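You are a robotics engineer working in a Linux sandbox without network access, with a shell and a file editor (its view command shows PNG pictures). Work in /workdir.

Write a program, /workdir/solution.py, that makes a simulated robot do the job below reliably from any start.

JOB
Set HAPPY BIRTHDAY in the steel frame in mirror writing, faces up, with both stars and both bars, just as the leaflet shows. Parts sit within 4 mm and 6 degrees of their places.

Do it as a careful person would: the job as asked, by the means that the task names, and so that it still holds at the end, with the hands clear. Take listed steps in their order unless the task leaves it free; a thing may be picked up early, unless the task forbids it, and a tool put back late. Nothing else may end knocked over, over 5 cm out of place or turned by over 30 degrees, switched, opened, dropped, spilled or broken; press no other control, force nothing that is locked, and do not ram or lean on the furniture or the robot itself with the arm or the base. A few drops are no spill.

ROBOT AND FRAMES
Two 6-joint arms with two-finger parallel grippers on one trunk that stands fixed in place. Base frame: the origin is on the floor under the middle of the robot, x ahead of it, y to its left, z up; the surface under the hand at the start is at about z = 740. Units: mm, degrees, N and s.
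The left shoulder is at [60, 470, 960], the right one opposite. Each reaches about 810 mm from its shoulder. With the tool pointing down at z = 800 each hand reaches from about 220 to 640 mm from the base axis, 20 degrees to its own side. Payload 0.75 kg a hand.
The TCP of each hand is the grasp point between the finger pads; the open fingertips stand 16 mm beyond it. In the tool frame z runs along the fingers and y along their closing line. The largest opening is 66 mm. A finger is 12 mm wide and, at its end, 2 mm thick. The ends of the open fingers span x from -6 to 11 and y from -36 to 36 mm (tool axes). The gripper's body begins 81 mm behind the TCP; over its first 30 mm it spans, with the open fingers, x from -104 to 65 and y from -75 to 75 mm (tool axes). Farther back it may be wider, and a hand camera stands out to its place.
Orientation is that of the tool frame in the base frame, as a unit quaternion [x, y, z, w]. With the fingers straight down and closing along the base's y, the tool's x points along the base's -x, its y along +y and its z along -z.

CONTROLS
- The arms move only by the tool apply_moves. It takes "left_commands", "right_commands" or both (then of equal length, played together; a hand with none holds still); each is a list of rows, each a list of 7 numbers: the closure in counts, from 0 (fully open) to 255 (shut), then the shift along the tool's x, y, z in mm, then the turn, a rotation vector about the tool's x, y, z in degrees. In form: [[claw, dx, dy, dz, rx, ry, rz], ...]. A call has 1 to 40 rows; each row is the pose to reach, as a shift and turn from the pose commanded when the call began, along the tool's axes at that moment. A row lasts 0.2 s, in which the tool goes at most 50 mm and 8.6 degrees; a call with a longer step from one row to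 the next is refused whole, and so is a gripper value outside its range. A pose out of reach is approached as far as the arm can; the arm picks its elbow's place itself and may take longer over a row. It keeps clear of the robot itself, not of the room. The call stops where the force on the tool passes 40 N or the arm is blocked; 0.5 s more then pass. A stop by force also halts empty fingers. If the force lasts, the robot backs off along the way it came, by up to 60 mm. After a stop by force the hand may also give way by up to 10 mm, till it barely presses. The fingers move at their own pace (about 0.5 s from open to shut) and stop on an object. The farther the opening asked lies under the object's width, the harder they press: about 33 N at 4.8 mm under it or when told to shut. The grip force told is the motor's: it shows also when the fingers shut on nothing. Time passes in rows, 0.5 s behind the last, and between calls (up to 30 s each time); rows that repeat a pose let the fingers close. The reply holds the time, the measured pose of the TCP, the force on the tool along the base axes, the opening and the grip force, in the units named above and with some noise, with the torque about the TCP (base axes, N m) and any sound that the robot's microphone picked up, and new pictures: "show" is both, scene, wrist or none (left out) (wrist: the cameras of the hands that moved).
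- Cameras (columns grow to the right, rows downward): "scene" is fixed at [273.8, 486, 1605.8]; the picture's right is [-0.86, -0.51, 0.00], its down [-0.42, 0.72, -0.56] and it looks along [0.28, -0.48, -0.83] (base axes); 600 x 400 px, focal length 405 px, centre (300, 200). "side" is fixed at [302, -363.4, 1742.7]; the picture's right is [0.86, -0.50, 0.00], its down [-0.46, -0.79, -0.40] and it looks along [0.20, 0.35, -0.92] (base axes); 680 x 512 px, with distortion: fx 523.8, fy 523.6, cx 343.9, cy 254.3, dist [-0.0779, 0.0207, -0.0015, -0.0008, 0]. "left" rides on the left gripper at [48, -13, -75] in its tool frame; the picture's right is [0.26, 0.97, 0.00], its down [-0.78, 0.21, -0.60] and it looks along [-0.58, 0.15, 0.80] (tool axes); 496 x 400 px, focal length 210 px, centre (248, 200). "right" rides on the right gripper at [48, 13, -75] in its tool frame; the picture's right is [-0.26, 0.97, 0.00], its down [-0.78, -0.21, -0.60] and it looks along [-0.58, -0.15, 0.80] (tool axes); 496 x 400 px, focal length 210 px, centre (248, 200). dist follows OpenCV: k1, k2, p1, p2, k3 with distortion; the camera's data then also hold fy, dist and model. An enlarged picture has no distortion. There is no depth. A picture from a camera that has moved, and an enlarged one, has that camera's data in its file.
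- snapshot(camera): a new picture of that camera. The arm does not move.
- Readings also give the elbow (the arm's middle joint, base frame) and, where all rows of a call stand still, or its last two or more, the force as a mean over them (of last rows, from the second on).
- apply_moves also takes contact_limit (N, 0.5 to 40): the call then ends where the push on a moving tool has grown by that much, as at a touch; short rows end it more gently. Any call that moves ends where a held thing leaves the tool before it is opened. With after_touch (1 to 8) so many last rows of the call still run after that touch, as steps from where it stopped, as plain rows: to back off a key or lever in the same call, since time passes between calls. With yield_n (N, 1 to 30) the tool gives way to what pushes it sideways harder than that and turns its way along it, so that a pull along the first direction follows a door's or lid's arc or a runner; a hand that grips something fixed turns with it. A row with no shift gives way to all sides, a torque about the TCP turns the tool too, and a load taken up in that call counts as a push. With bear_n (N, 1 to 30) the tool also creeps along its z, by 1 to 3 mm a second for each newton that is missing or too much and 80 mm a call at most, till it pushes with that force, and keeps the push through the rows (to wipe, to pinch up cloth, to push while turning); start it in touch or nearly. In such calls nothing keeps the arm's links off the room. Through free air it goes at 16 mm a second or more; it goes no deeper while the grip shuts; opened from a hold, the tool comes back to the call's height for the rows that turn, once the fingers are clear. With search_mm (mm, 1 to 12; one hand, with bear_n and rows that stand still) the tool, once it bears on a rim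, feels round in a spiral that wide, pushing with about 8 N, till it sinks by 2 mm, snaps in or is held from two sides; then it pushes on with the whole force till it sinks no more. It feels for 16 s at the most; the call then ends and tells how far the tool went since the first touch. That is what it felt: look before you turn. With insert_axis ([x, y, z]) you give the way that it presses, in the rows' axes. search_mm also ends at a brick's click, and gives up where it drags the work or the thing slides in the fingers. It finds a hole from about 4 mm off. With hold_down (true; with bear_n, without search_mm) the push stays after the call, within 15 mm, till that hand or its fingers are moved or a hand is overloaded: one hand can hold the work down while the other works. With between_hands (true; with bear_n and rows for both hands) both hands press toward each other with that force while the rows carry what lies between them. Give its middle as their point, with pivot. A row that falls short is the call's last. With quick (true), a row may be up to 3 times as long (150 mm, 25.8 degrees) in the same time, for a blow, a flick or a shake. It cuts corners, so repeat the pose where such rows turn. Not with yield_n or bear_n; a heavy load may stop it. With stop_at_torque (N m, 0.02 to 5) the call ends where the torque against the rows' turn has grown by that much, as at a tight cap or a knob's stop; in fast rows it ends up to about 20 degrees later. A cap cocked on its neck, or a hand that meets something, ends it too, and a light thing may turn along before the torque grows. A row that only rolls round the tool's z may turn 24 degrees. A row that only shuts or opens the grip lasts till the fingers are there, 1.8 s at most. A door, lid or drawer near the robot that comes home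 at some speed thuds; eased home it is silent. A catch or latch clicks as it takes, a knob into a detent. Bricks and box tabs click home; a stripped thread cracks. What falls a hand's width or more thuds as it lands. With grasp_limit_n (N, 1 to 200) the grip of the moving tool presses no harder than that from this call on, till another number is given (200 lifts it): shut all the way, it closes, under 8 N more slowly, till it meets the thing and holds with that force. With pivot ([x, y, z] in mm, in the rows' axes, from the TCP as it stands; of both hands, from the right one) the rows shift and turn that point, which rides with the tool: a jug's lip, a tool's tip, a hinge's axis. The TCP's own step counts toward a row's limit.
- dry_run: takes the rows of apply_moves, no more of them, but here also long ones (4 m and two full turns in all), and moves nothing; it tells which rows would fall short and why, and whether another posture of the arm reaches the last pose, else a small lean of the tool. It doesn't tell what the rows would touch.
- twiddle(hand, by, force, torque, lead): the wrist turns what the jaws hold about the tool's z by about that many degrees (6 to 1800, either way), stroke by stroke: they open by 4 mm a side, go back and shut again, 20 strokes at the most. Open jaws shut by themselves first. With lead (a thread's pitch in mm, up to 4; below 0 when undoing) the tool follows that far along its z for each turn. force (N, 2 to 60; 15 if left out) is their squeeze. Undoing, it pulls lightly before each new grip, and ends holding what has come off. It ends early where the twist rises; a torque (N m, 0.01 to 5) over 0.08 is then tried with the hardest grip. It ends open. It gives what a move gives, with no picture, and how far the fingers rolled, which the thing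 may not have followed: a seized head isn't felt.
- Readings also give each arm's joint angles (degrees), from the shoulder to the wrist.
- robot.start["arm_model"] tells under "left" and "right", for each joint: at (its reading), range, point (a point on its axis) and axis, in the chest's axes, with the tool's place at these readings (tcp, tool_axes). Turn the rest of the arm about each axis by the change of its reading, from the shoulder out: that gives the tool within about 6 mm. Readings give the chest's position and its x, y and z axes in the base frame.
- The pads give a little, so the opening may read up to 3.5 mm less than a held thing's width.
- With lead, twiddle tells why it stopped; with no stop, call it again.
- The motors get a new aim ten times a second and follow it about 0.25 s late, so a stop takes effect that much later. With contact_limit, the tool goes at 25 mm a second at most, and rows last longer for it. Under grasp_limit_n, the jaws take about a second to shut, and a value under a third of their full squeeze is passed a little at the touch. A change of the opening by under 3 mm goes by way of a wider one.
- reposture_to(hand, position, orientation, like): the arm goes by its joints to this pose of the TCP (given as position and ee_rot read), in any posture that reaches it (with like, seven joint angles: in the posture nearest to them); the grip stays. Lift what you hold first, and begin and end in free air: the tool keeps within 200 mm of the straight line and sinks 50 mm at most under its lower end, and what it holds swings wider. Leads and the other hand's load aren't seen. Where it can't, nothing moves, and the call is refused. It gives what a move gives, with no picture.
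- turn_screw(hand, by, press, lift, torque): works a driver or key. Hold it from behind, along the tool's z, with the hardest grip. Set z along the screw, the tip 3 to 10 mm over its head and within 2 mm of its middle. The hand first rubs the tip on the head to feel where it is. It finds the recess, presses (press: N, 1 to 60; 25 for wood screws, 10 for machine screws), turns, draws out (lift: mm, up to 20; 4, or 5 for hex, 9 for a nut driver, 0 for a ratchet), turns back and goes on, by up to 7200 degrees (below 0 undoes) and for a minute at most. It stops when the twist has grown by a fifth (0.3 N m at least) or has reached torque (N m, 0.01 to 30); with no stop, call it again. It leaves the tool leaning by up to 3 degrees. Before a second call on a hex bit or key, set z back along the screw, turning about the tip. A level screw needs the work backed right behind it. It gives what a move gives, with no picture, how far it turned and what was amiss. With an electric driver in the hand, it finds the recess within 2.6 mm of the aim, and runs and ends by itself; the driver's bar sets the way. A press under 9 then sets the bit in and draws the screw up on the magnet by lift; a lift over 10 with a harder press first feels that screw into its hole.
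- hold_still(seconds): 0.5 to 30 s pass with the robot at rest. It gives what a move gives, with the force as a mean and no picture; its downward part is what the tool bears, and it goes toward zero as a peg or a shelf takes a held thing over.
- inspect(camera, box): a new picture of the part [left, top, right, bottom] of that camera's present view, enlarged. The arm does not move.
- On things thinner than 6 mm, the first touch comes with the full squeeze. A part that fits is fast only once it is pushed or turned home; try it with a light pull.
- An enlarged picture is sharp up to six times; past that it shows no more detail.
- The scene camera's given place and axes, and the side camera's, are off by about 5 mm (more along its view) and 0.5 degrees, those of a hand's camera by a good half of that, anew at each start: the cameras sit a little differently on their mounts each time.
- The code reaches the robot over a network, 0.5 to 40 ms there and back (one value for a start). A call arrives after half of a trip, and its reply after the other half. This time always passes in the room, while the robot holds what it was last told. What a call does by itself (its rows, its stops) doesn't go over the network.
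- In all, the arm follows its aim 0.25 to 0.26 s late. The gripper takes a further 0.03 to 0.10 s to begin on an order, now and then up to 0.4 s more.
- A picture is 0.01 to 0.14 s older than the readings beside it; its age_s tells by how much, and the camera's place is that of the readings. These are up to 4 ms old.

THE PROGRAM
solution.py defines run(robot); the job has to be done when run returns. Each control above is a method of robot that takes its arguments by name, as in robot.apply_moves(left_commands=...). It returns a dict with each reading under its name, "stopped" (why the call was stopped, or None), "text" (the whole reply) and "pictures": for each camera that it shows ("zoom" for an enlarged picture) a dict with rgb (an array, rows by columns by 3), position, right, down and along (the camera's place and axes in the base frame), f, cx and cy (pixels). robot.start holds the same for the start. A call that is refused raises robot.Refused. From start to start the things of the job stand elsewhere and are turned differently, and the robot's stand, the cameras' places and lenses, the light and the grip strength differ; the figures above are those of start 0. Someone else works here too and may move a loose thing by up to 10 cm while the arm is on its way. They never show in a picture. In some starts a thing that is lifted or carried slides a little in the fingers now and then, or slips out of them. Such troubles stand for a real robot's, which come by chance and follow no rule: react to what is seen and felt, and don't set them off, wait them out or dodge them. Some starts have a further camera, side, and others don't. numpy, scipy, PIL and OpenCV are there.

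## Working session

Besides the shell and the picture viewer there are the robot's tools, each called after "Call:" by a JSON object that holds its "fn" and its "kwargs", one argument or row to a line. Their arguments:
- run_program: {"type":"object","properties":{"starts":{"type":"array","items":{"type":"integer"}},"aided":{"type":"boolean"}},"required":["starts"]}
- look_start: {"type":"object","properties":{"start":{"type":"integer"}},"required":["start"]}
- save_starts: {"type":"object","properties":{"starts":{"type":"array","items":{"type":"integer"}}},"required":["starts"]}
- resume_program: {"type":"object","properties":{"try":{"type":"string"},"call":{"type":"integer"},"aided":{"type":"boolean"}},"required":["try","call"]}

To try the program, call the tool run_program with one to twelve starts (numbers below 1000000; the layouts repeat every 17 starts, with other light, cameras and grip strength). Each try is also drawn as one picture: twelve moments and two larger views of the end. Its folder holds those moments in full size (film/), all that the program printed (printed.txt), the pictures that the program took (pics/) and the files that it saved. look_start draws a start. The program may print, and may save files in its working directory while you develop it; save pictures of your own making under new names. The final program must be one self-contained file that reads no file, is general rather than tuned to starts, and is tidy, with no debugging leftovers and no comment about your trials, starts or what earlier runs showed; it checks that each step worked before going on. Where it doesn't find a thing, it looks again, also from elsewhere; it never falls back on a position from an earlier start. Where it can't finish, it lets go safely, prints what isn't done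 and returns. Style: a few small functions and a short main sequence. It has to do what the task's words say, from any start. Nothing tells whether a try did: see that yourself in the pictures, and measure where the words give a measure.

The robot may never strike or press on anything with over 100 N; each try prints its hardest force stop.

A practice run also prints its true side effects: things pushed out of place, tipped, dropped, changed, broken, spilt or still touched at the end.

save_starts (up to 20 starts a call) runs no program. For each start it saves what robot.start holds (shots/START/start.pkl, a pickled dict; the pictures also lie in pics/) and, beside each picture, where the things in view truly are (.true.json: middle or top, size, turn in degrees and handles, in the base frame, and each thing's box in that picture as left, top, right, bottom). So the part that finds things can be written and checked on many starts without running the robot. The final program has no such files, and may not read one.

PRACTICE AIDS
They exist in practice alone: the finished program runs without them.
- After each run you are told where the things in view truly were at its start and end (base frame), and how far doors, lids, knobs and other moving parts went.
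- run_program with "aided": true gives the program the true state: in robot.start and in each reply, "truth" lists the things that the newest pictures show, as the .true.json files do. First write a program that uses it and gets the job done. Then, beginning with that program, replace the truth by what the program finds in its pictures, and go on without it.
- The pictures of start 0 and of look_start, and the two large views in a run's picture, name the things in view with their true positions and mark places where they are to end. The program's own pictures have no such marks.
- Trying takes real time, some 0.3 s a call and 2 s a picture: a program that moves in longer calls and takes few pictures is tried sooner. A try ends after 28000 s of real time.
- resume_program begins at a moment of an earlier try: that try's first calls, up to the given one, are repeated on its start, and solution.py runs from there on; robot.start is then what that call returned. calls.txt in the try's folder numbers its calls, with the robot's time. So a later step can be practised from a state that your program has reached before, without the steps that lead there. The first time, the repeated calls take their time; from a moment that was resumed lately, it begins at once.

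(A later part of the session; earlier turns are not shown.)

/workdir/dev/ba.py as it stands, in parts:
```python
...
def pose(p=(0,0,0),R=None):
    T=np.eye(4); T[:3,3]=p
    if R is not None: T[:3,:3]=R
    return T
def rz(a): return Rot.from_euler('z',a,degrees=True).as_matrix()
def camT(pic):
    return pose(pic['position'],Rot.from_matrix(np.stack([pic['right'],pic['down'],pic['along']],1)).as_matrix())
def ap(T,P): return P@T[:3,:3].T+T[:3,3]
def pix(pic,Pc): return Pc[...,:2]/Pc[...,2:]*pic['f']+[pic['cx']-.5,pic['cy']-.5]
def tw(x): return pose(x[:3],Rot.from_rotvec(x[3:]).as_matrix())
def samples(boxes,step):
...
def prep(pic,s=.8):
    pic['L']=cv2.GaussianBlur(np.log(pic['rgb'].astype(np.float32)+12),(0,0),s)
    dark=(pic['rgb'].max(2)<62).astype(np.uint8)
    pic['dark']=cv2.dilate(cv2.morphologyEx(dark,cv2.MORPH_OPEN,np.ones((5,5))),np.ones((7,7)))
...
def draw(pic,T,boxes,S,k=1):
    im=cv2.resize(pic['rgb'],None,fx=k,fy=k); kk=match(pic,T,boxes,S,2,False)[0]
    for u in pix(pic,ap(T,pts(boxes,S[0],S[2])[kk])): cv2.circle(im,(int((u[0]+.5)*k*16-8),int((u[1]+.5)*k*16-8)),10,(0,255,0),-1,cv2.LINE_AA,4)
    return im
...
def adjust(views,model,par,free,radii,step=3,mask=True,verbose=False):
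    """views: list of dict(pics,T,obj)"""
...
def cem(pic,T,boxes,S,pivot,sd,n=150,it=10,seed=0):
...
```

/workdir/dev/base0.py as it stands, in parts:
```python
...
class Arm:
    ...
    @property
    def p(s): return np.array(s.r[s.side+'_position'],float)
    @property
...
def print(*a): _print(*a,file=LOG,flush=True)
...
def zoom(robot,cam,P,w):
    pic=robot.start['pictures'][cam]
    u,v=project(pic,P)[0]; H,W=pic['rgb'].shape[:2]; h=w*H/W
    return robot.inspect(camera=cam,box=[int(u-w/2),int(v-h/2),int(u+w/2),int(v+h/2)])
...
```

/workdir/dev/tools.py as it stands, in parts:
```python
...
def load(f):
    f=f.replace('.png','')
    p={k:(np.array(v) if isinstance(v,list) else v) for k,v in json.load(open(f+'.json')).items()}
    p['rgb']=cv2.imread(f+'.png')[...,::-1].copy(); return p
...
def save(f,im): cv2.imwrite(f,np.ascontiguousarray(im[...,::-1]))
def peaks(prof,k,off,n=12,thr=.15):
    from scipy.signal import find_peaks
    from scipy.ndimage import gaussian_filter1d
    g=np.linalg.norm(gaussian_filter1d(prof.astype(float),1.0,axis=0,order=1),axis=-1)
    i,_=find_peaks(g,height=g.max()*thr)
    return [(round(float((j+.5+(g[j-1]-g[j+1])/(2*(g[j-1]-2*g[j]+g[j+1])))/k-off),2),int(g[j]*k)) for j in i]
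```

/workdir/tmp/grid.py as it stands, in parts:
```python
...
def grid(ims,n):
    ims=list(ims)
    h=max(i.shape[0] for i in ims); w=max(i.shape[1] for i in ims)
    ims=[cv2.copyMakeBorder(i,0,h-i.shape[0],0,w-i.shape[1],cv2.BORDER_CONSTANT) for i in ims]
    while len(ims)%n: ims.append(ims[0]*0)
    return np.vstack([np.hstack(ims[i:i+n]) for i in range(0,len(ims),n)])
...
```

View /workdir/tmp/g1.png

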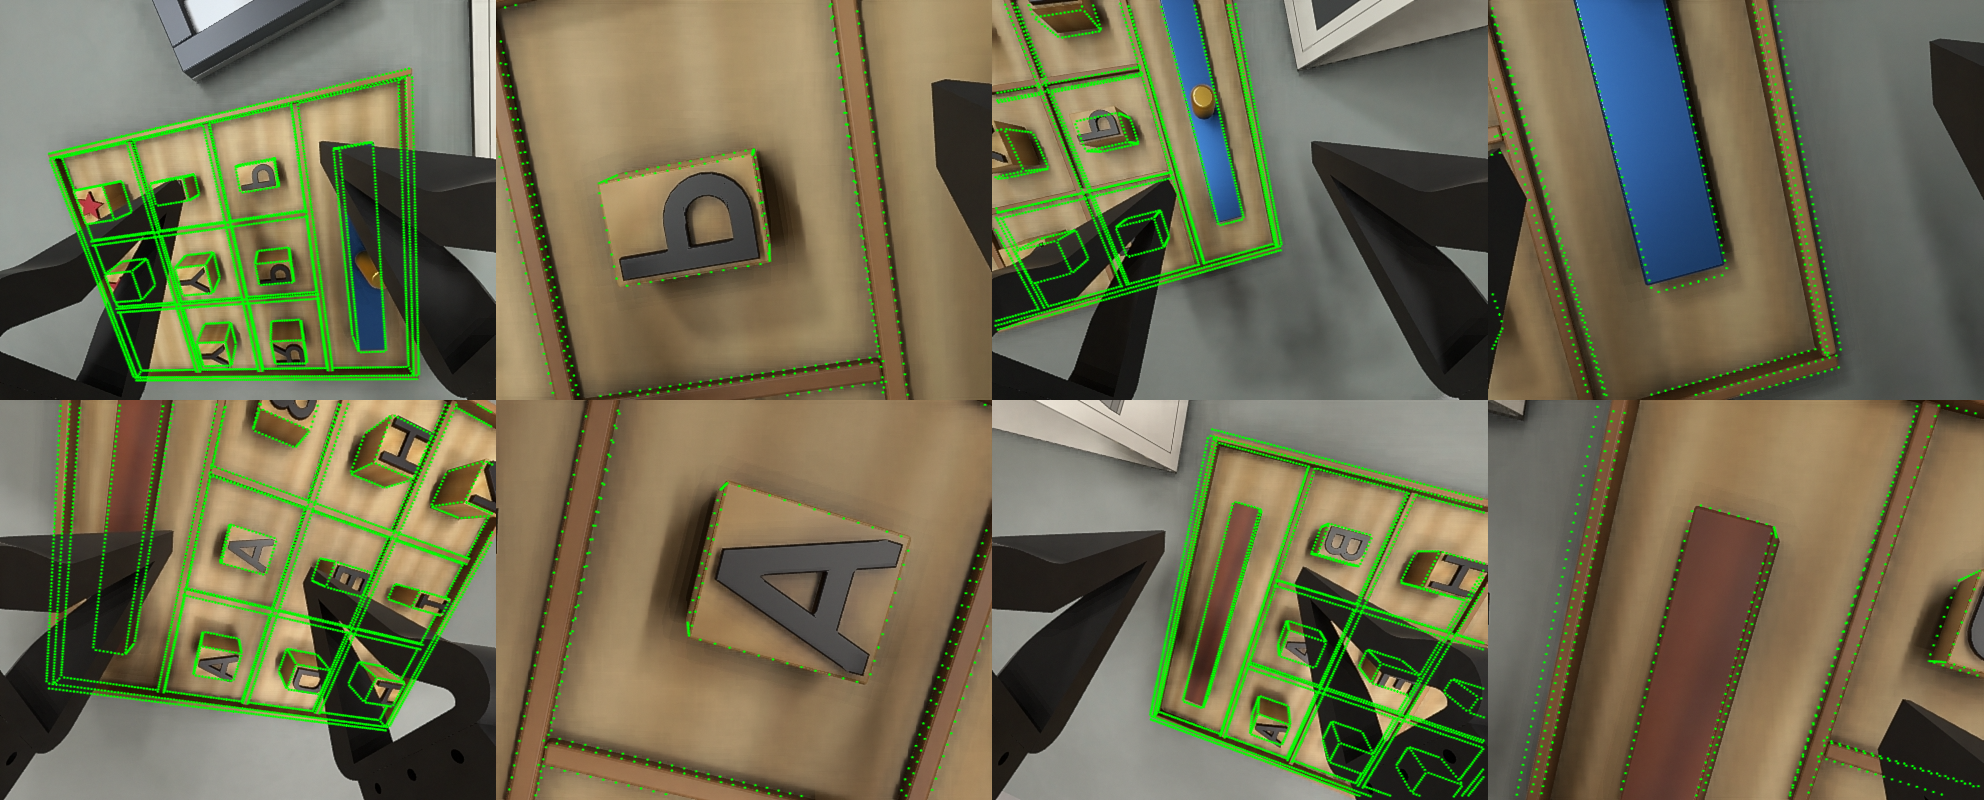

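```bash
cd /workdir; cat > tmp/m2.py <<'E'
import sys; sys.path.insert(0,'/workdir/dev')
from ba import *
views,par,TR=pickle.load(open('/workdir/tmp/views.pkl','rb'))
def rect(pic,T,c,w,h,k):
    u,v=np.meshgrid((np.arange(int(w*k))+.5)/k-w/2,h/2-(np.arange(int(h*k))+.5)/k)
    uv=pix(pic,ap(T,np.array(c)+np.stack([u,v,0*u],-1))).astype(np.float32)
    return cv2.remap(pic['rgb'],uv,None,cv2.INTER_CUBIC)
ims=[]
for i in list(range(8))+list(range(16,25)):
    v=views[i];k=i%16; c=[(k%3-1)*70,31-62*(k//3),23]
    ims.append(rect(v['pics'][1],v['T'],c,32,32,8))
a=grid(ims,6)
b=[]
for i in (1,17,7,23):
    v=views[i]; im=rect(v['pics'][0],v['T'],[0,0,7],256,280,1.5*2); H,W=im.shape[:2]
    eye=np.linalg.inv(v['T'])[:3,3]; print(i,'eye',eye)
    im0=rect(v['pics'][0],v['T'],[0,0,0],256,280,6)
    print(' y',[(-y,g) for y,g in peaks(im0[:,(128-22)*6:(128-16)*6].mean(1),6,140,thr=.1) if abs(y)>112])
    print(' y',[(-y,g) for y,g in peaks(im0[:,(128+85)*6:(128+95)*6].mean(1),6,140,thr=.1) if abs(y)>112])
    print(' x',[(y,g) for y,g in peaks(im0[(140-15)*6:(140-6)*6].mean(0),6,128,thr=.1) if abs(y)>100])
    b.append(cv2.resize(im,None,fx=.5,fy=.5,interpolation=cv2.INTER_AREA))
save('/workdir/tmp/g1.png',np.vstack([a,np.hstack(b)]))
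E
python3 tmp/m2.py
```

```text
1 eye [-15.55  47.94 137.91]
 y [(133.63, 53), (130.63, 80), (129.9, 213), (125.53, 200), (-125.16, 48), (-127.02, 74), (-136.61, 119)]
 y [(-121.75, 16), (-124.38, 17), (-127.26, 23), (-136.63, 90), (-139.58, 15)]
 x [(-108.4, 80), (-106.77, 105), (110.06, 18), (111.33, 86), (118.18, 74), (119.83, 26), (122.03, 46)]
17 eye [  2.4   48.02 132.5 ]
 y [(133.85, 111), (130.85, 23), (129.95, 94), (125.68, 48), (-127.04, 88), (-137.22, 112)]
 y []
 x [(-117.77, 134), (-111.29, 60), (-108.03, 42)]
7 eye [-20.54 -73.16 145.65]
 y [(-125.18, 74), (-127.33, 97), (-130.17, 174)]
 y [(-127.18, 50), (-130.14, 118)]
 x []
23 eye [  8.16 -76.56 136.53]
 y [(-127.24, 99), (-130.23, 150)]
 y [(-125.78, 110), (-127.19, 92), (-128.23, 15), (-130.07, 156), (-133.27, 37), (-133.91, 38)]
 x []
```

View /workdir/tmp/g1.png

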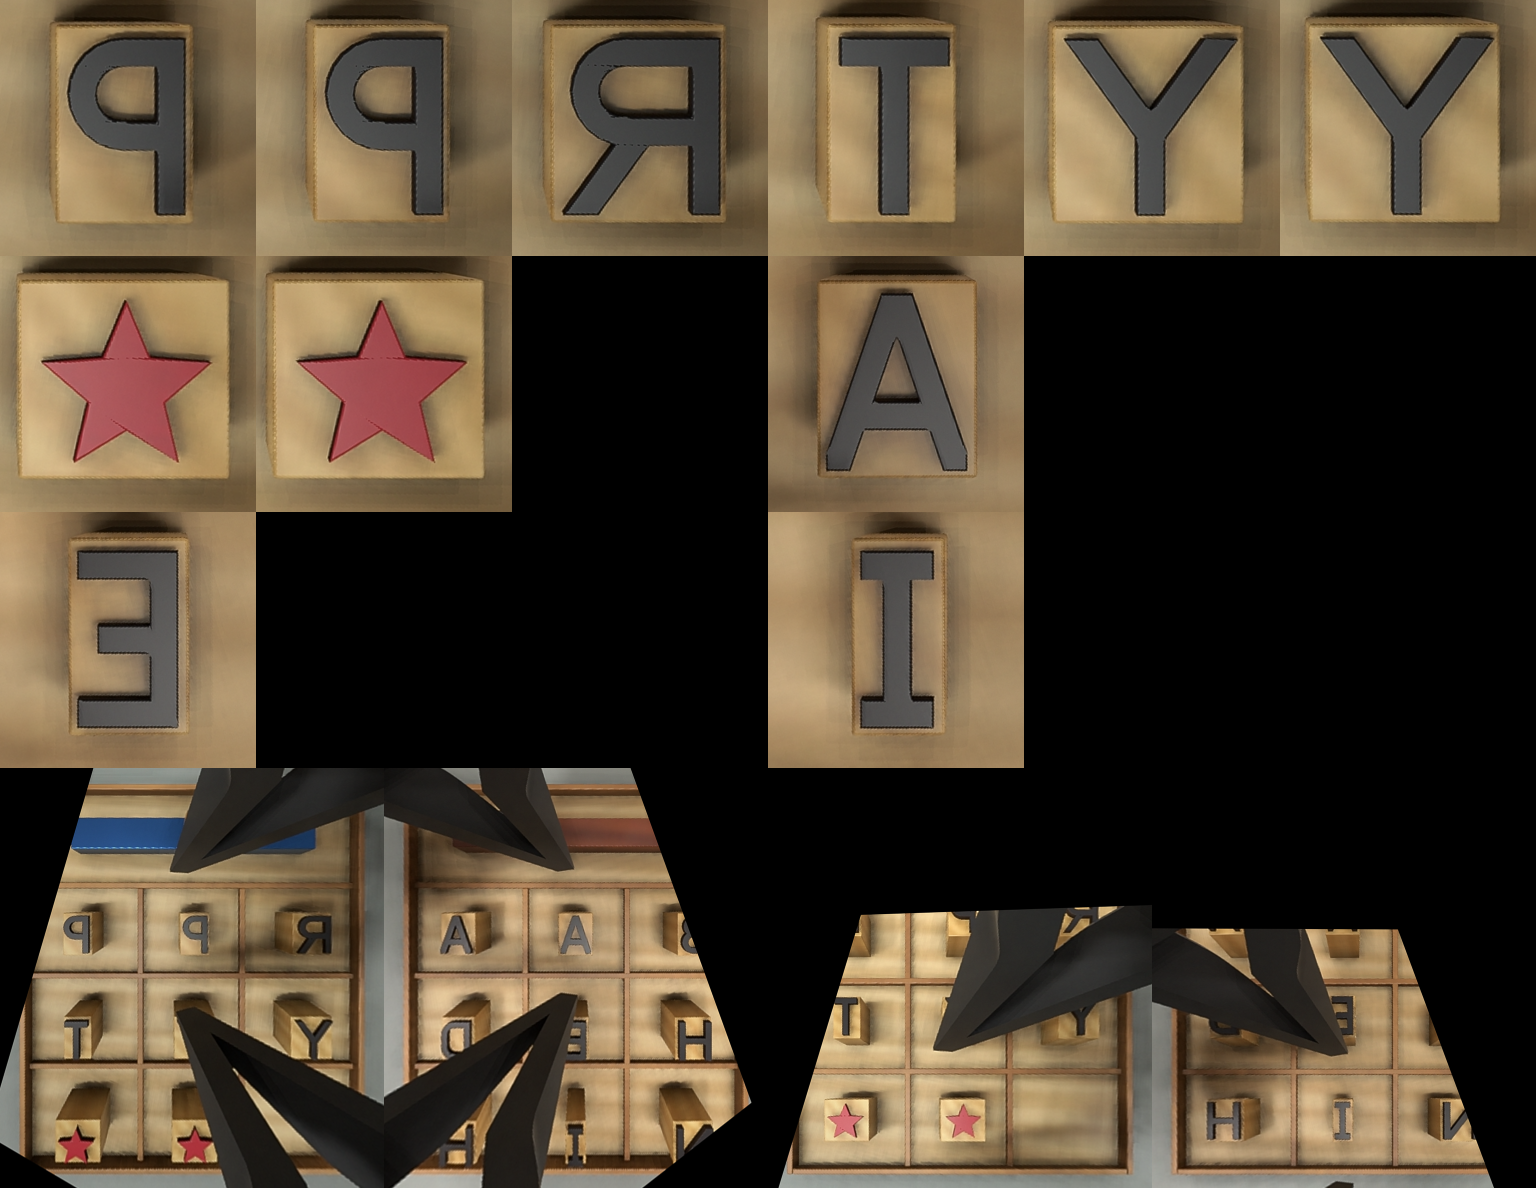

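```bash
cd /workdir; cat > tmp/m3.py <<'E'
import sys; sys.path.insert(0,'/workdir/dev')
from ba import *
out=pickle.load(open('/workdir/runs/007_start16/out.pkl','rb'))[16:19]
def box(x0,x1,y0,y1,z0,z1): return [[x0,y0,z0],[x1,y1,z1]]
par=dict(x=78.5,y=45.,Y=60.,h=14.,px=93.5,py=60.,pz=8.)
def model(p,_):
    X=93.5;x,y,Y,h=p['x'],p['y'],p['Y'],p['h']
    return np.array([box(-X,-x,-Y,Y,-h,0),box(x,X,-Y,Y,-h,0),box(-x,x,y,Y,-h,0),box(-x,x,-Y,-y,-h,0)],float)
F=pose([603,-57,763],rz(-80.3))
views=[]
for side,p,q,J,pic,zs,P in out:
    for x in [pic]+zs:
        prep(x,.8 if x is pic else 1.1); x['dark']=cv2.dilate(cv2.morphologyEx(((x['rgb'].max(2)<62)&(x['rgb'][...,2].astype(int)<x['rgb'][...,0]+4)).astype(np.uint8),cv2.MORPH_OPEN,np.ones((5,5))),np.ones((7,7)))
    C=pose(p)@tw(np.r_[4,-1,0,np.radians([3,1.8,0])])@pose(-p)@camT(pic); T=np.linalg.inv(C)@F; b=model(par,0)
    T=max((cem(pic,T,b,samples(b,4),ap(np.linalg.inv(camT(pic)),p),[2,2,2,.015,.015,.015],seed=k) for k in range(5)),key=lambda r:r[1])[0]
    views.append(dict(pics=[pic]+zs,T=T,obj=0,p=p))
adjust(views,model,par,[],[4,3,3],step=2)
adjust(views,model,par,['x','y','Y','h'],[4,4,3,3,3,2.5,2.5,2,2,2],step=1)
print(par)
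for v in views:
    C=F@np.linalg.inv(v['T']); E=C@np.linalg.inv(camT(v['pics'][0]))
    print(v['p'],'dtcp',ap(E,v['p'])-v['p'],'rot',Rot.from_matrix(E[:3,:3]).as_rotvec(degrees=True))
b=model(par,0)
save('/workdir/tmp/g1.png',grid([draw(p,v['T'],b,samples(b,2)) for v in (views[0],views[2]) for p in v['pics'][:4]],4))
E
python3 tmp/m3.py
cat > tmp/m2.py <<'E'
import sys; sys.path.insert(0,'/workdir/dev')
from ba import *
views,par,TR=pickle.load(open('/workdir/tmp/views.pkl','rb'))
def rect(pic,T,c,w,h,k):
    u,v=np.meshgrid((np.arange(int(w*k))+.5)/k-w/2,h/2-(np.arange(int(h*k))+.5)/k)
    uv=pix(pic,ap(T,np.array(c)+np.stack([u,v,0*u],-1))).astype(np.float32)
    return cv2.remap(pic['rgb'],uv,None,cv2.INTER_CUBIC)
CASE={'left':'AABDEHHIN','right':'PPRTYY** '}
ims=[]
for i in list(range(8))+list(range(16,25)):
    v=views[i];k=i%16
    if i>=16: k=k//3*3+2-k%3
    c=np.array([(k%3-1)*70,31-62*(k//3),23.]); eye=np.linalg.inv(v['T'])[:3,3]-c
    im=rect(v['pics'][1],v['T'],c,32,32,10); ims.append(im)
    m=rect(v['pics'][1],v['T'],c-[0,0,2.5],32,32,10)
    pk=lambda pr:[y for y,g in peaks(pr,10,16,thr=.06)]
    f=im.astype(float); ink=((f[...,0]-f[...,2])<30)&(f[...,0]<140) if CASE[v['obj']][k]!='*' else f[...,0]-f[...,1]>55
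    ink[:40]=0;ink[-40:]=0; ys,xs=np.nonzero(cv2.morphologyEx(ink.astype(np.uint8),cv2.MORPH_OPEN,np.ones((3,3))))
    print(CASE[v['obj']][k],eye,'ink x',xs.min()/10-16,(xs.max()+1)/10-16,'y',16-ys.min()/10,16-(ys.max()+1)/10)
save('/workdir/tmp/g2.png',grid(ims,6))
E
python3 tmp/m2.py
```

```text
{'x': np.float64(78.81363872874776), 'y': np.float64(45.44455145586853), 'Y': np.float64(60.01418430938942), 'h': np.float64(13.19670470935379), 'px': 93.5, 'py': 60.0, 'pz': 8.0}
[ 542.9 -120.7  850.9] dtcp [ 0.77 -7.12 -2.02] rot [2.44 3.25 1.65]
[ 540.5 -118.7  848. ] dtcp [-0.54 -7.47 -2.59] rot [2.79 2.62 2.05]
[528.8 -92.9 821.8] dtcp [ 1.32 -4.34 -0.24] rot [2.69 2.23 1.39]
P [-14.98  15.53 131.  ] ink x -7.5 9.2 y 11.7 -10.899999999999999
P [-15.55  16.94 114.91] ink x -7.4 10.2 y 12.0 -10.899999999999999
R [-17.97  16.69 115.05] ink x -9.6 12.2 y 12.0 -10.899999999999999
T [-18.71  18.9  117.97] ink x -7.1 6.699999999999999 y 11.9 -10.8
Y [-16.87  17.   120.39] ink x -10.8 10.600000000000001 y 11.6 -10.899999999999999
Y [-16.43  19.23 118.98] ink x -10.8 10.600000000000001 y 11.9 -10.8
* [-15.37  19.37 122.43] ink x -10.5 10.100000000000001 y 10.1 -9.7
* [-20.54  19.84 122.65] ink x -10.5 10.100000000000001 y 10.2 -9.7
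B [  3.91  15.88 122.75] ink x -7.699999999999999 7.899999999999999 y 11.6 -10.899999999999999
A [  2.4   17.02 109.5 ] ink x -8.9 8.899999999999999 y 11.7 -10.899999999999999
A [  7.06  16.31 116.99] ink x -8.9 8.899999999999999 y 11.5 -10.899999999999999
H [  6.77  12.57 115.26] ink x -9.2 9.399999999999999 y 11.3 -10.8
E [  6.13  17.09 114.7 ] ink x -6.300000000000001 6.300000000000001 y 11.6 -11.0
D [  8.27  13.99 119.15] ink x -8.4 8.5 y 11.4 -11.3
N [  8.26  11.78 113.59] ink x -10.1 10.5 y 11.3 -10.899999999999999
I [  8.16  16.44 113.53] ink x -4.5 4.699999999999999 y 11.5 -11.0
H [  8.39  10.79 118.65] ink x -9.4 9.399999999999999 y 10.3 -11.8
```

View /workdir/tmp/g1.png

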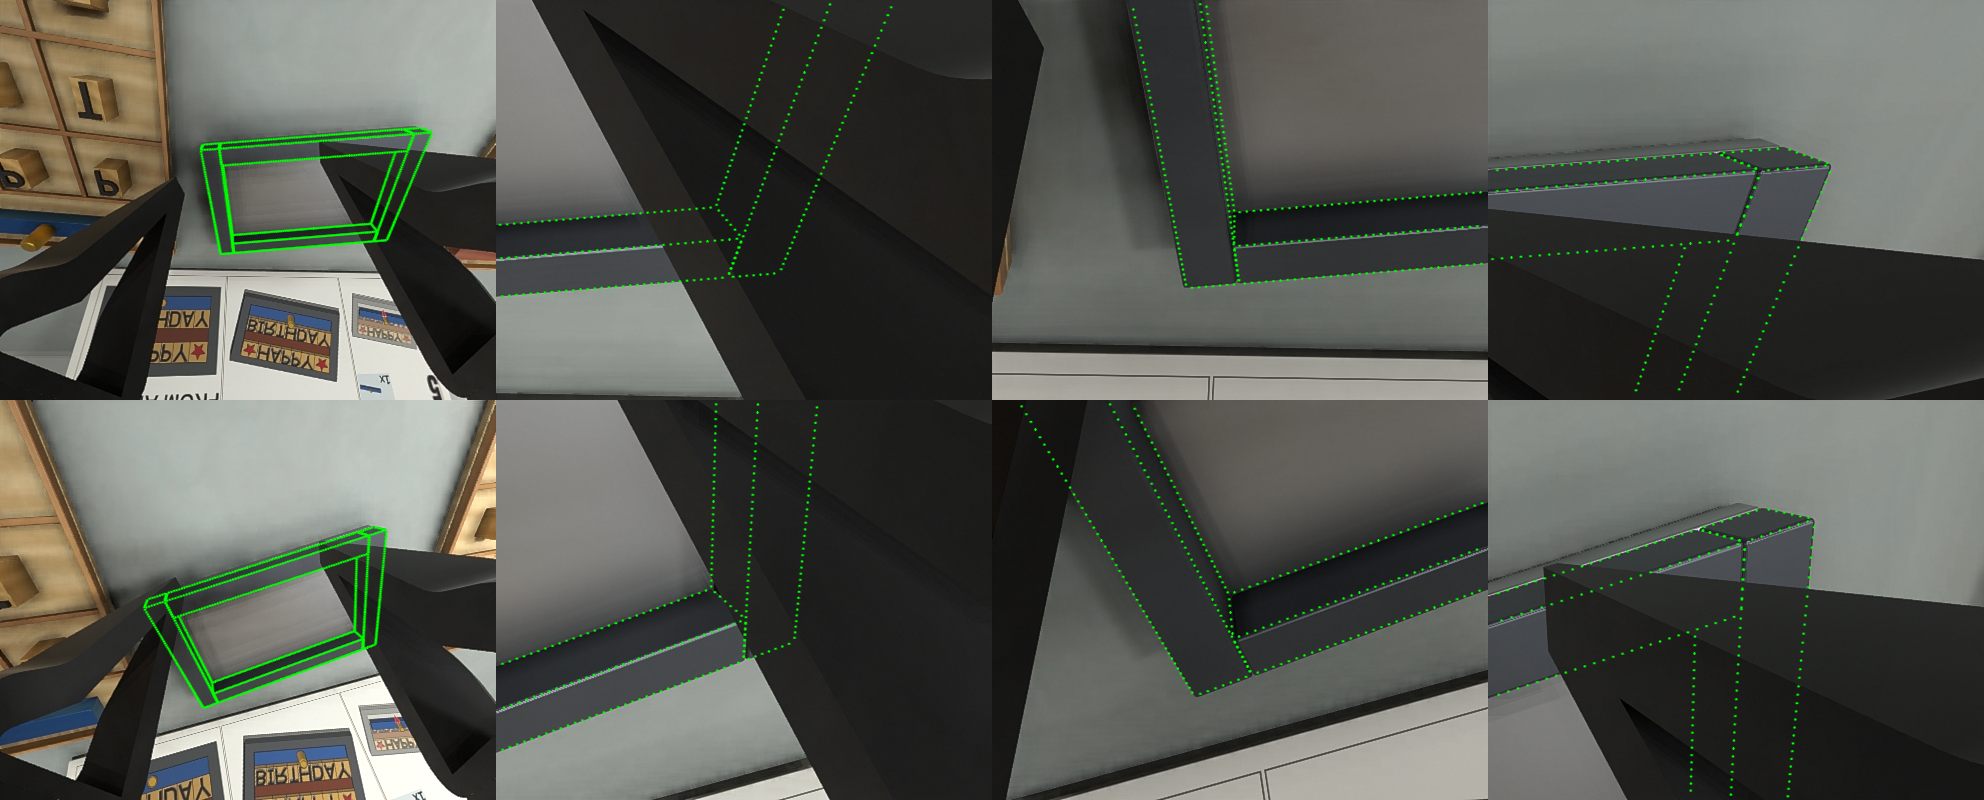

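View /workdir/tmp/g2.png

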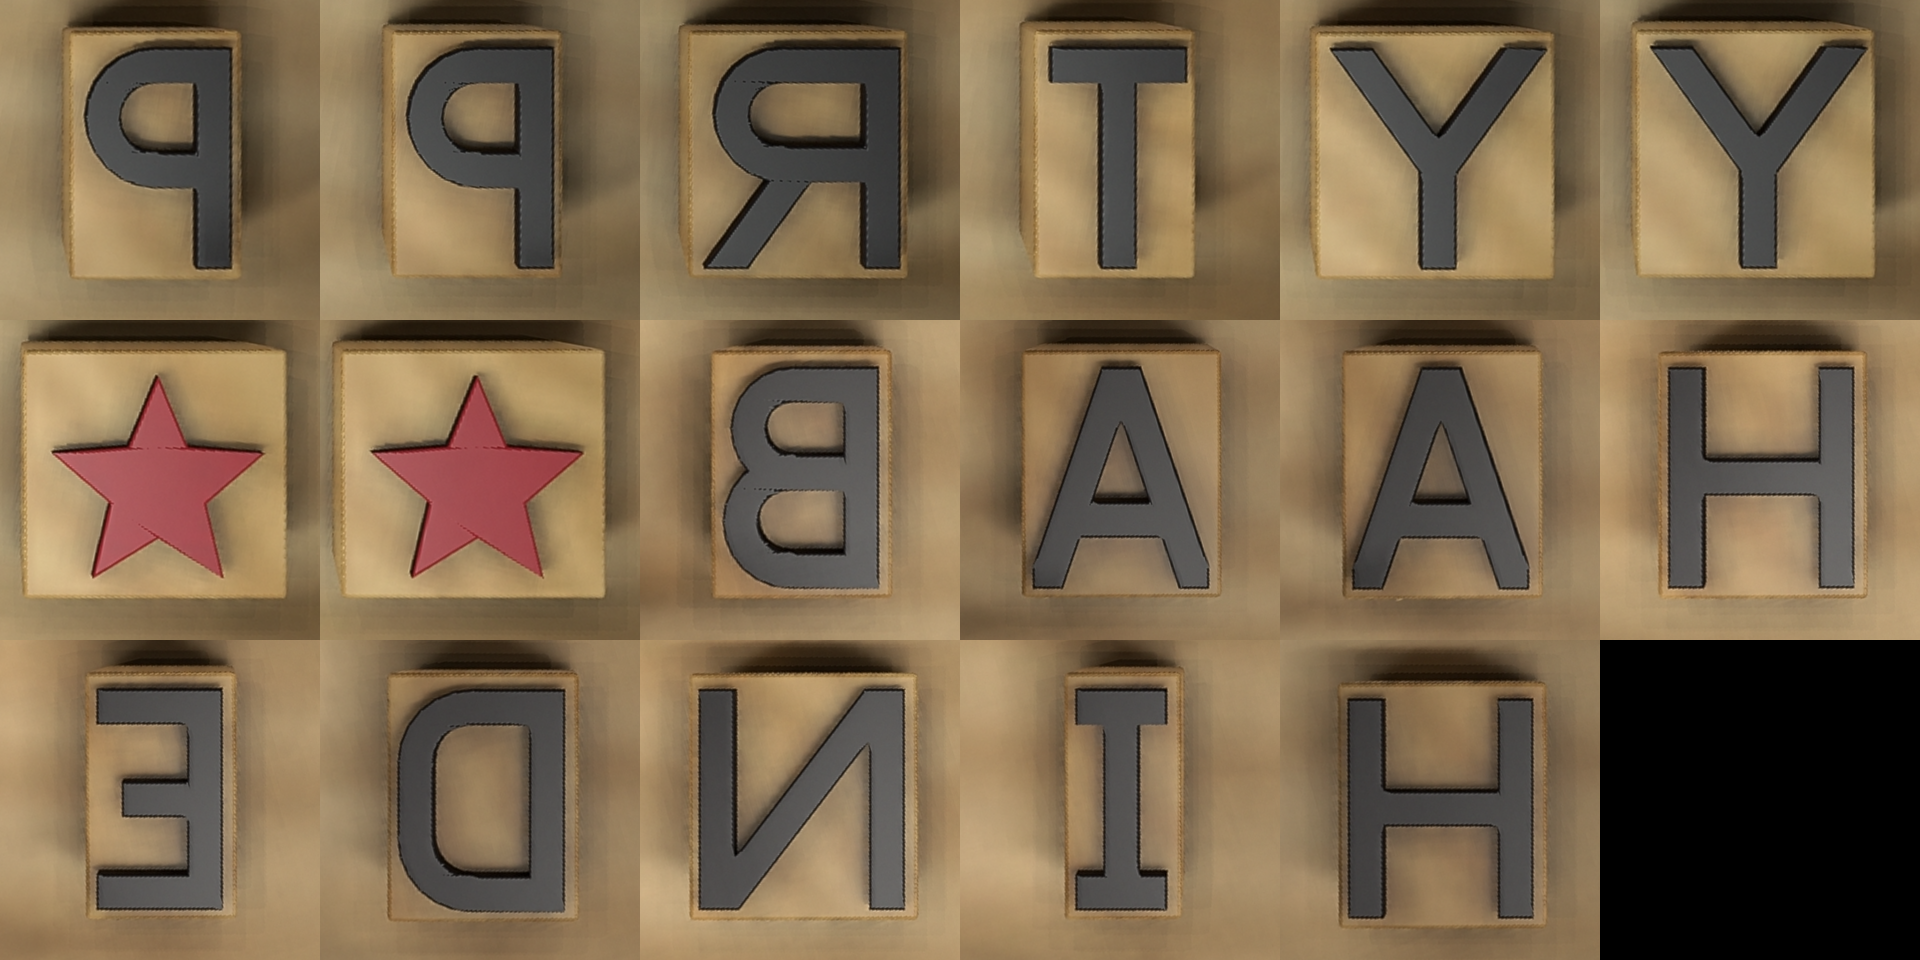

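```bash
cd /workdir; grep -v sweep runs/005_start16/log.txt | tail -7 | grep -o "w [0-9.]* "; cat > tmp/m4.py <<'E'
import sys; sys.path.insert(0,'/workdir/dev')
from ba import *
from scipy.optimize import least_squares
# leaflet
im=cv2.imread('/workdir/runs/002_start16/pics/006_zoom.png')
m=((im.max(2)<150)).astype(np.uint8); m[:118]=0; m[398:]=0; m[:,:20]=0; m[:,556:]=0
m=cv2.morphologyEx(m,cv2.MORPH_OPEN,np.ones((7,7)))
c=max(cv2.findContours(m,cv2.RETR_EXTERNAL,cv2.CHAIN_APPROX_NONE)[0],key=cv2.contourArea)[:,0].astype(np.float32)
q=np.array([[71,128],[545,144],[490,393],[39,376]],float); L=[]
for i in range(4):
    a,b=q[i],q[(i+1)%4]; d=(b-a)/np.linalg.norm(b-a); n=np.array([d[1],-d[0]]); t=(c-a)@d
    s=c[(abs((c-a)@n)<4)&(t>15)&(t<np.linalg.norm(b-a)-15)]+n*.5; v=cv2.fitLine(s.astype(np.float32),cv2.DIST_HUBER,0,.01,.01).ravel(); L.append(np.cross([v[2],v[3],1],[v[2]+v[0],v[3]+v[1],1]))
Q=np.array([np.cross(L[i-1],L[i]) for i in range(4)]); Q=Q[:,:2]/Q[:,2:]
k=6; Hm=cv2.getPerspectiveTransform(Q.astype(np.float32),(np.array([[0,0],[187.3,0],[187.3,120.3],[0,120.3]])*k-.5).astype(np.float32))
r=cv2.warpPerspective(im,Hm,(int(187.3*k),int(120.3*k)),flags=cv2.INTER_CUBIC); cv2.imwrite('/workdir/tmp/g1.png',r)
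print('y',[-y for y,g in peaks(r[:,17*k:19*k].mean(1),k,60.15,thr=.2)])
print('x1',[y for y,g in peaks(r[36*k:39*k].mean(0),k,93.65,thr=.15)][:4],[y for y,g in peaks(r[36*k:39*k].mean(0),k,93.65,thr=.15)][-4:])
# fingers
D='/workdir/runs/005_start16/pics/'
pics=[load(D+f+'_zoom') for f in ('032','034','036','039')]; Wd=[66,40,24.6,11.7]
import re
Wd=[float(x) for x in re.findall(r' w ([0-9.]+) ',''.join(l for l in open(D+'../log.txt') if 'sweep' not in l))][-5:-1]; print(Wd)
s=pickle.load(open('/workdir/shots/16/start.pkl','rb'))
Cs=[]
for i in range(17):
    s=pickle.load(open(f'/workdir/shots/{i}/start.pkl','rb'))
    Cs.append([np.linalg.inv(pose(s[h+'_position'],Rot.from_quat(s[h+'_ee_rot']).as_matrix()))@camT(s['pictures'][h]) for h in('left','right')])
Cs=np.array(Cs); np.set_printoptions(precision=4); print(Cs.mean(0)[:,:3]); print(Cs.std(0)[1,:3]); np.set_printoptions(precision=2)
C=Cs[16,1]
def segs(x,w,sg):
    xa,xb,t,ka,kb,so,ko=x[:7]; y=w/2
    a=[xa,sg*y,16];a2=[xa,sg*(y+t),16];b=[xb,sg*y,16]
    return np.array([[a2,[xa+25*ko,sg*(y+t+25*so),-9]],[a,b],[b,[xb-25*kb,sg*y,-9]],[a,a2]])
def edgepts(p):
    m=(p['rgb'].max(2)<70)&(p['rgb'][...,0]<p['rgb'][...,2].astype(int)+14); m=cv2.morphologyEx(m.astype(np.uint8),cv2.MORPH_OPEN,np.ones((2,2)))
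    f=cv2.resize(cv2.GaussianBlur(m.astype(np.float32),(0,0),.7),None,fx=3,fy=3)
    return (np.vstack(cv2.findContours((f>.5).astype(np.uint8),cv2.RETR_LIST,cv2.CHAIN_APPROX_NONE)[0])[:,0]+.5)/3-.5
from scipy.spatial import cKDTree
E=[cKDTree(edgepts(p)) for p in pics]
def uvs(x,i):
    T=np.linalg.inv(C)@tw(np.r_[0,x[7],x[8],x[9:12]]); o=[]
    for sg in(-1,1):
        if i==3 and sg==1: continue
        for j,(a,b) in enumerate(segs(x,Wd[i],sg)):
            o.append(pix(pics[i],ap(T,a+(b-a)*np.linspace(.1,.9,(12,6,12,1)[j])[:,None])))
    return np.vstack(o)
def res(x): return np.concatenate([E[i].query(uvs(x,i))[0] for i in range(4)]+[x[9:12]/.005])
best=None
rng=np.random.default_rng(0)
for k in range(12):
    r=least_squares(res,np.array([6,-6,1.5,.3,.4,.4,.3,0,0,0,0,0])+rng.normal(size=12)*[2,2,.3,0,.05,.05,.05,2,2,0,0,0],loss='soft_l1',x_scale=[1,1,1,.05,.05,.05,.05,1,1,.01,.01,.01],diff_step=None)
    if best is None or r.cost<best.cost: best=r
print(best.x,best.cost,np.median(res(best.x)))
ims=[]
for i,p in enumerate(pics):
    im=p['rgb'].copy()
    for u in uvs(best.x,i): cv2.circle(im,(int(u[0]*16),int(u[1]*16)),12,(255,0,0),-1,cv2.LINE_AA,4)
    ims.append(im[60:330])
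save('/workdir/tmp/g2.png',grid(ims,2))
E
python3 tmp/m4.py
```

```text
w 66.1 
w 66.1 
w 40.3 
w 25.0 
w 11.9 
w 0.0 
y [59.86, 59.22, 45.17, 44.26, 19.43, 18.49, 1.55, 0.53, -0.48, -1.59, -24.19, -25.21, -44.19, -45.31, -58.93, -59.74]
x1 [-93.38, -92.66, -78.47, -77.51] [77.52, 78.65, 92.69, 93.27]
[66.1, 40.3, 25.0, 11.9]
[[[  0.2558  -0.7756  -0.577   48.2277]
  [  0.9667   0.2052   0.1527 -12.7964]
  [ -0.0001  -0.5969   0.8023 -75.0592]]

 [[ -0.2564  -0.7758  -0.5765  48.4048]
  [  0.9666  -0.2061  -0.1525  12.7092]
  [ -0.0005  -0.5963   0.8027 -74.5981]]]
[[0.0009 0.0007 0.0011 0.4713]
 [0.0002 0.0008 0.0011 0.548 ]
 [0.0011 0.001  0.0007 0.1467]]
[-0.12 -0.71 -0.43 -1.1   0.15  0.09 -0.3   0.24 -4.35  0.01  0.   -0.02] 130.70198737628652 0.6413950305037754
```

View /workdir/tmp/g1.png

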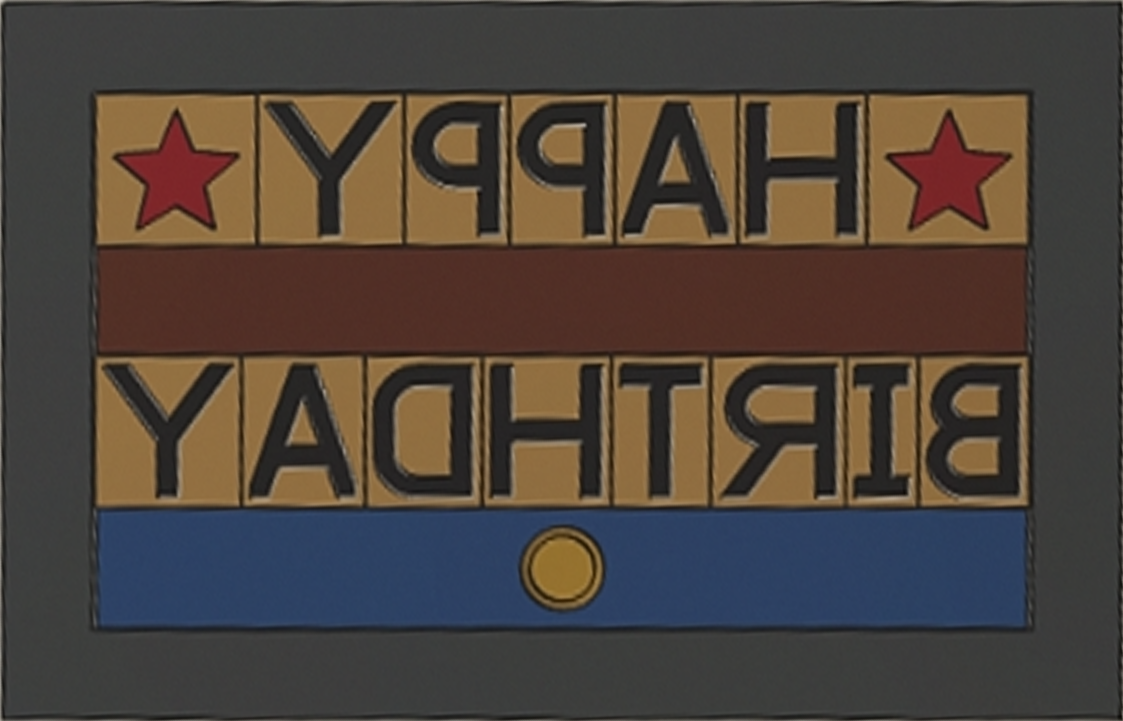

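View /workdir/tmp/g2.png

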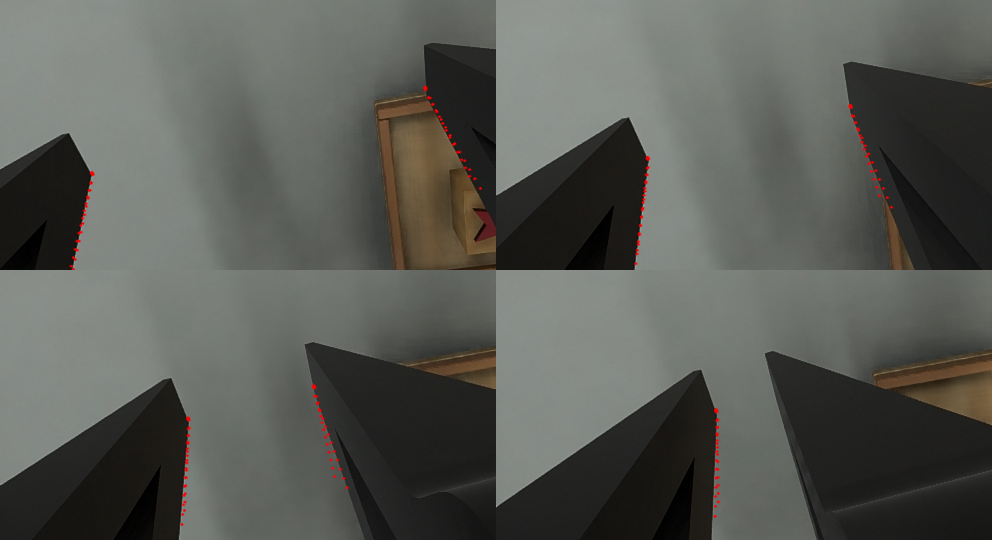

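```bash
cd /workdir; python3 - <<'E'
s=open('/workdir/tmp/m4.py').read()
a=s.index("best=None"); b=s.index("print(best.x")
s=s[:a]+'''obs=[[(69,193),(92,234),(425,105),(426,148)],[(133,177),(152,219),(347,123),(354,166)],[(171,168),(189,209),(305,133),(314,176)]]
def r0(x):
    T=np.linalg.inv(C)@tw(np.r_[0,x[2],x[3],0,0,0])
    return np.concatenate([(pix(pics[i],ap(T,np.array([[x[0],-Wd[i]/2,16],[x[1],-Wd[i]/2,16],[x[0],Wd[i]/2,16],[x[1],Wd[i]/2,16]])))-obs[i]).ravel() for i in range(3)])
r=least_squares(r0,[6,-6,0,0]); print(r.x,r.fun)
x=r.x; best=None
for ko in (0,.1,.2,.3):
  for kb in (.3,.5):
    r=least_squares(res,np.array([x[0],x[1],1,.3,kb,.4,ko,x[2],x[3],0,0,0]),loss='soft_l1',x_scale=[1,1,1,.05,.05,.05,.05,1,1,.01,.01,.01])
    if best is None or r.cost<best.cost: best=r
np.set_printoptions(precision=3)
'''+s[b:]
s=s[:s.index("# leaflet")]+s[s.index("# fingers"):]
open('/workdir/tmp/m4.py','w').write(s)
E
python3 tmp/m4.py | tail -4
```

```text
 [0.0002 0.0008 0.0011 0.548 ]
 [0.0011 0.001  0.0007 0.1467]]
[ 8.82 -0.26  0.28 -4.67] [ 0.53 -1.3  -1.87 -4.2  -1.29  0.33  0.76  4.32 -0.13 -0.75 -1.39 -3.12  1.42  0.69  1.52  2.72  0.66 -1.21 -1.41 -1.64  0.29  1.21  0.63  2.13]
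[ -0.334  -0.869  -0.324 -50.947   0.128   0.058  -0.232   0.34   -3.31    0.02    0.002  -0.025] 144.95521334324803 0.8891464954813137
```

View /workdir/tmp/g2.png

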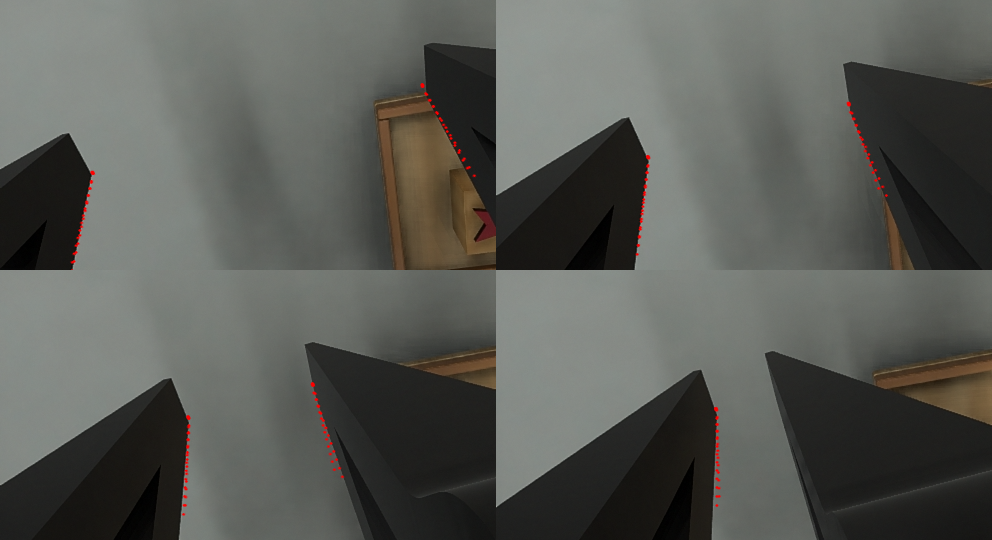

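```bash
cd /workdir; cat > tmp/m5.py <<'E'
import sys; sys.path.insert(0,'/workdir/dev')
from ba import *
from scipy.optimize import least_squares
D='/workdir/runs/005_start16/pics/'
pics=[load(D+f+'_zoom') for f in ('032','034','036','039')]; Wd=[66.1, 40.3, 25.0, 11.9]
s=pickle.load(open('/workdir/shots/16/start.pkl','rb'))
C=np.linalg.inv(pose(s['right_position'],Rot.from_quat(s['right_ee_rot']).as_matrix()))@camT(s['pictures']['right'])
obs=[[(69,193),(425,105)],[(133,177),(347,123)],[(171,168),(305,133)],[(205,161),(269,143)]]
ims=[]
for p,o in zip(pics,obs):
    for u,v in o: ims.append(cv2.resize(np.clip(p['rgb'][v-10:v+60,u-20:u+35]*1.5,0,255).astype(np.uint8),None,fx=4,fy=4,interpolation=cv2.INTER_CUBIC))
save('/workdir/tmp/g2.png',grid(ims,8))
print(C, pics[0]['f'],pics[0]['cx'],pics[0]['cy'])
E
python3 tmp/m5.py
```

```text
[[ -0.26  -0.78  -0.58  48.69]
 [  0.97  -0.21  -0.15  12.7 ]
 [ -0.    -0.6    0.8  -74.49]
 [  0.     0.     0.     1.  ]] 519.9 248.0 249.6
```

View /workdir/tmp/g2.png

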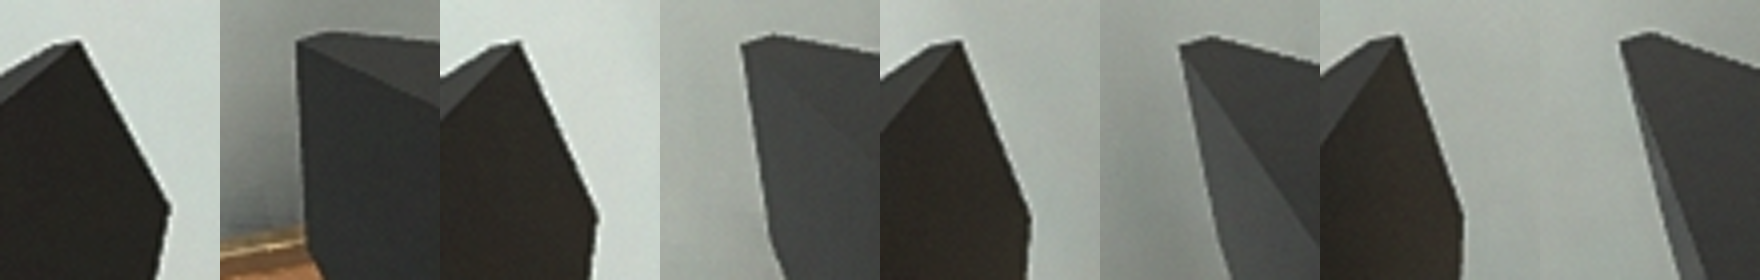

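```bash
cd /workdir; cat >> tmp/m5.py <<'E'
O=[(66.1,-1,0,69,193.3),(66.1,-1,1,91.5,235),(66.1,1,0,424,105.3),(66.1,1,1,426.8,157),(40.3,-1,0,133,177.5),(40.3,-1,1,152.5,221.3),(40.3,1,0,347.3,124.3),(40.3,1,1,355,172.5),(25,-1,0,171.5,167.8),(25,-1,1,188.5,212.3),(25,1,0,304.8,134.5),(11.9,-1,0,205,160),(11.9,-1,1,221,205),(11.9,1,0,269,143.3)]
def r0(x):
    T=np.linalg.inv(C)@tw(np.r_[0,x[2],x[3],0,0,0])
    return np.concatenate([pix(pics[0],ap(T,np.array([x[j],s*(w/2+x[4]),16])))+.5-[u,v] for w,s,j,u,v in O])
r=least_squares(r0,[6,-6,0,0,0]); print(r.x,r.fun)
x=r.x; T=np.linalg.inv(C)@tw(np.r_[0,x[2],x[3],0,0,0]); eye=np.linalg.inv(T)[:3,3]
def ray(u,v): return np.linalg.inv(T)[:3,:3]@[(u-248)/519.9,(v-249.6)/519.9,1]
# inner face lies in plane y=-w/2: b line and a line of the far finger
for u,v in ((72,330),(0,262),(0,275)):
    d=ray(u,v); print(eye+d*(-33.05-x[4]-eye[1])/d[1])
# wide pictures: where do the finger corners lie over many starts
ims=[]
for i in range(0,17,2):
    s=pickle.load(open(f'/workdir/shots/{i}/start.pkl','rb'))
    for h in('left','right'):
        p=s['pictures'][h]; Tn=np.linalg.inv(camT(p))@pose(s[h+'_position'],Rot.from_quat(s[h+'_ee_rot']).as_matrix())
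        im=p['rgb'].copy()
        for sg in(-1,1):
            for xx in x[:2]:
                u=pix(p,ap(Tn,np.array([xx,sg*33,16+x[3]]))); cv2.circle(im,(int(u[0]*16),int(u[1]*16)),16,(255,0,0),-1,cv2.LINE_AA,4)
        ims.append(im[120:230,140:360])
save('/workdir/tmp/g2.png',grid(ims,6))
E
python3 tmp/m5.py | tail -5
```

```text
 [  0.     0.     0.     1.  ]] 519.9 248.0 249.6
[ 8.9  -1.08  0.13 -4.89 -0.02] [-0.07 -0.75  0.06 -0.72 -0.51  0.8   0.08  0.55 -0.62 -0.42 -0.62 -0.82  0.76  0.19  0.89  1.3  -0.26 -0.19  0.25 -0.26  0.05  0.53  0.27 -0.69  0.   -0.34 -0.29  0.54]
[ -5.72 -33.03  -6.24]
[ 13.79 -33.03 -11.43]
[ 12.66 -33.03 -13.  ]
```

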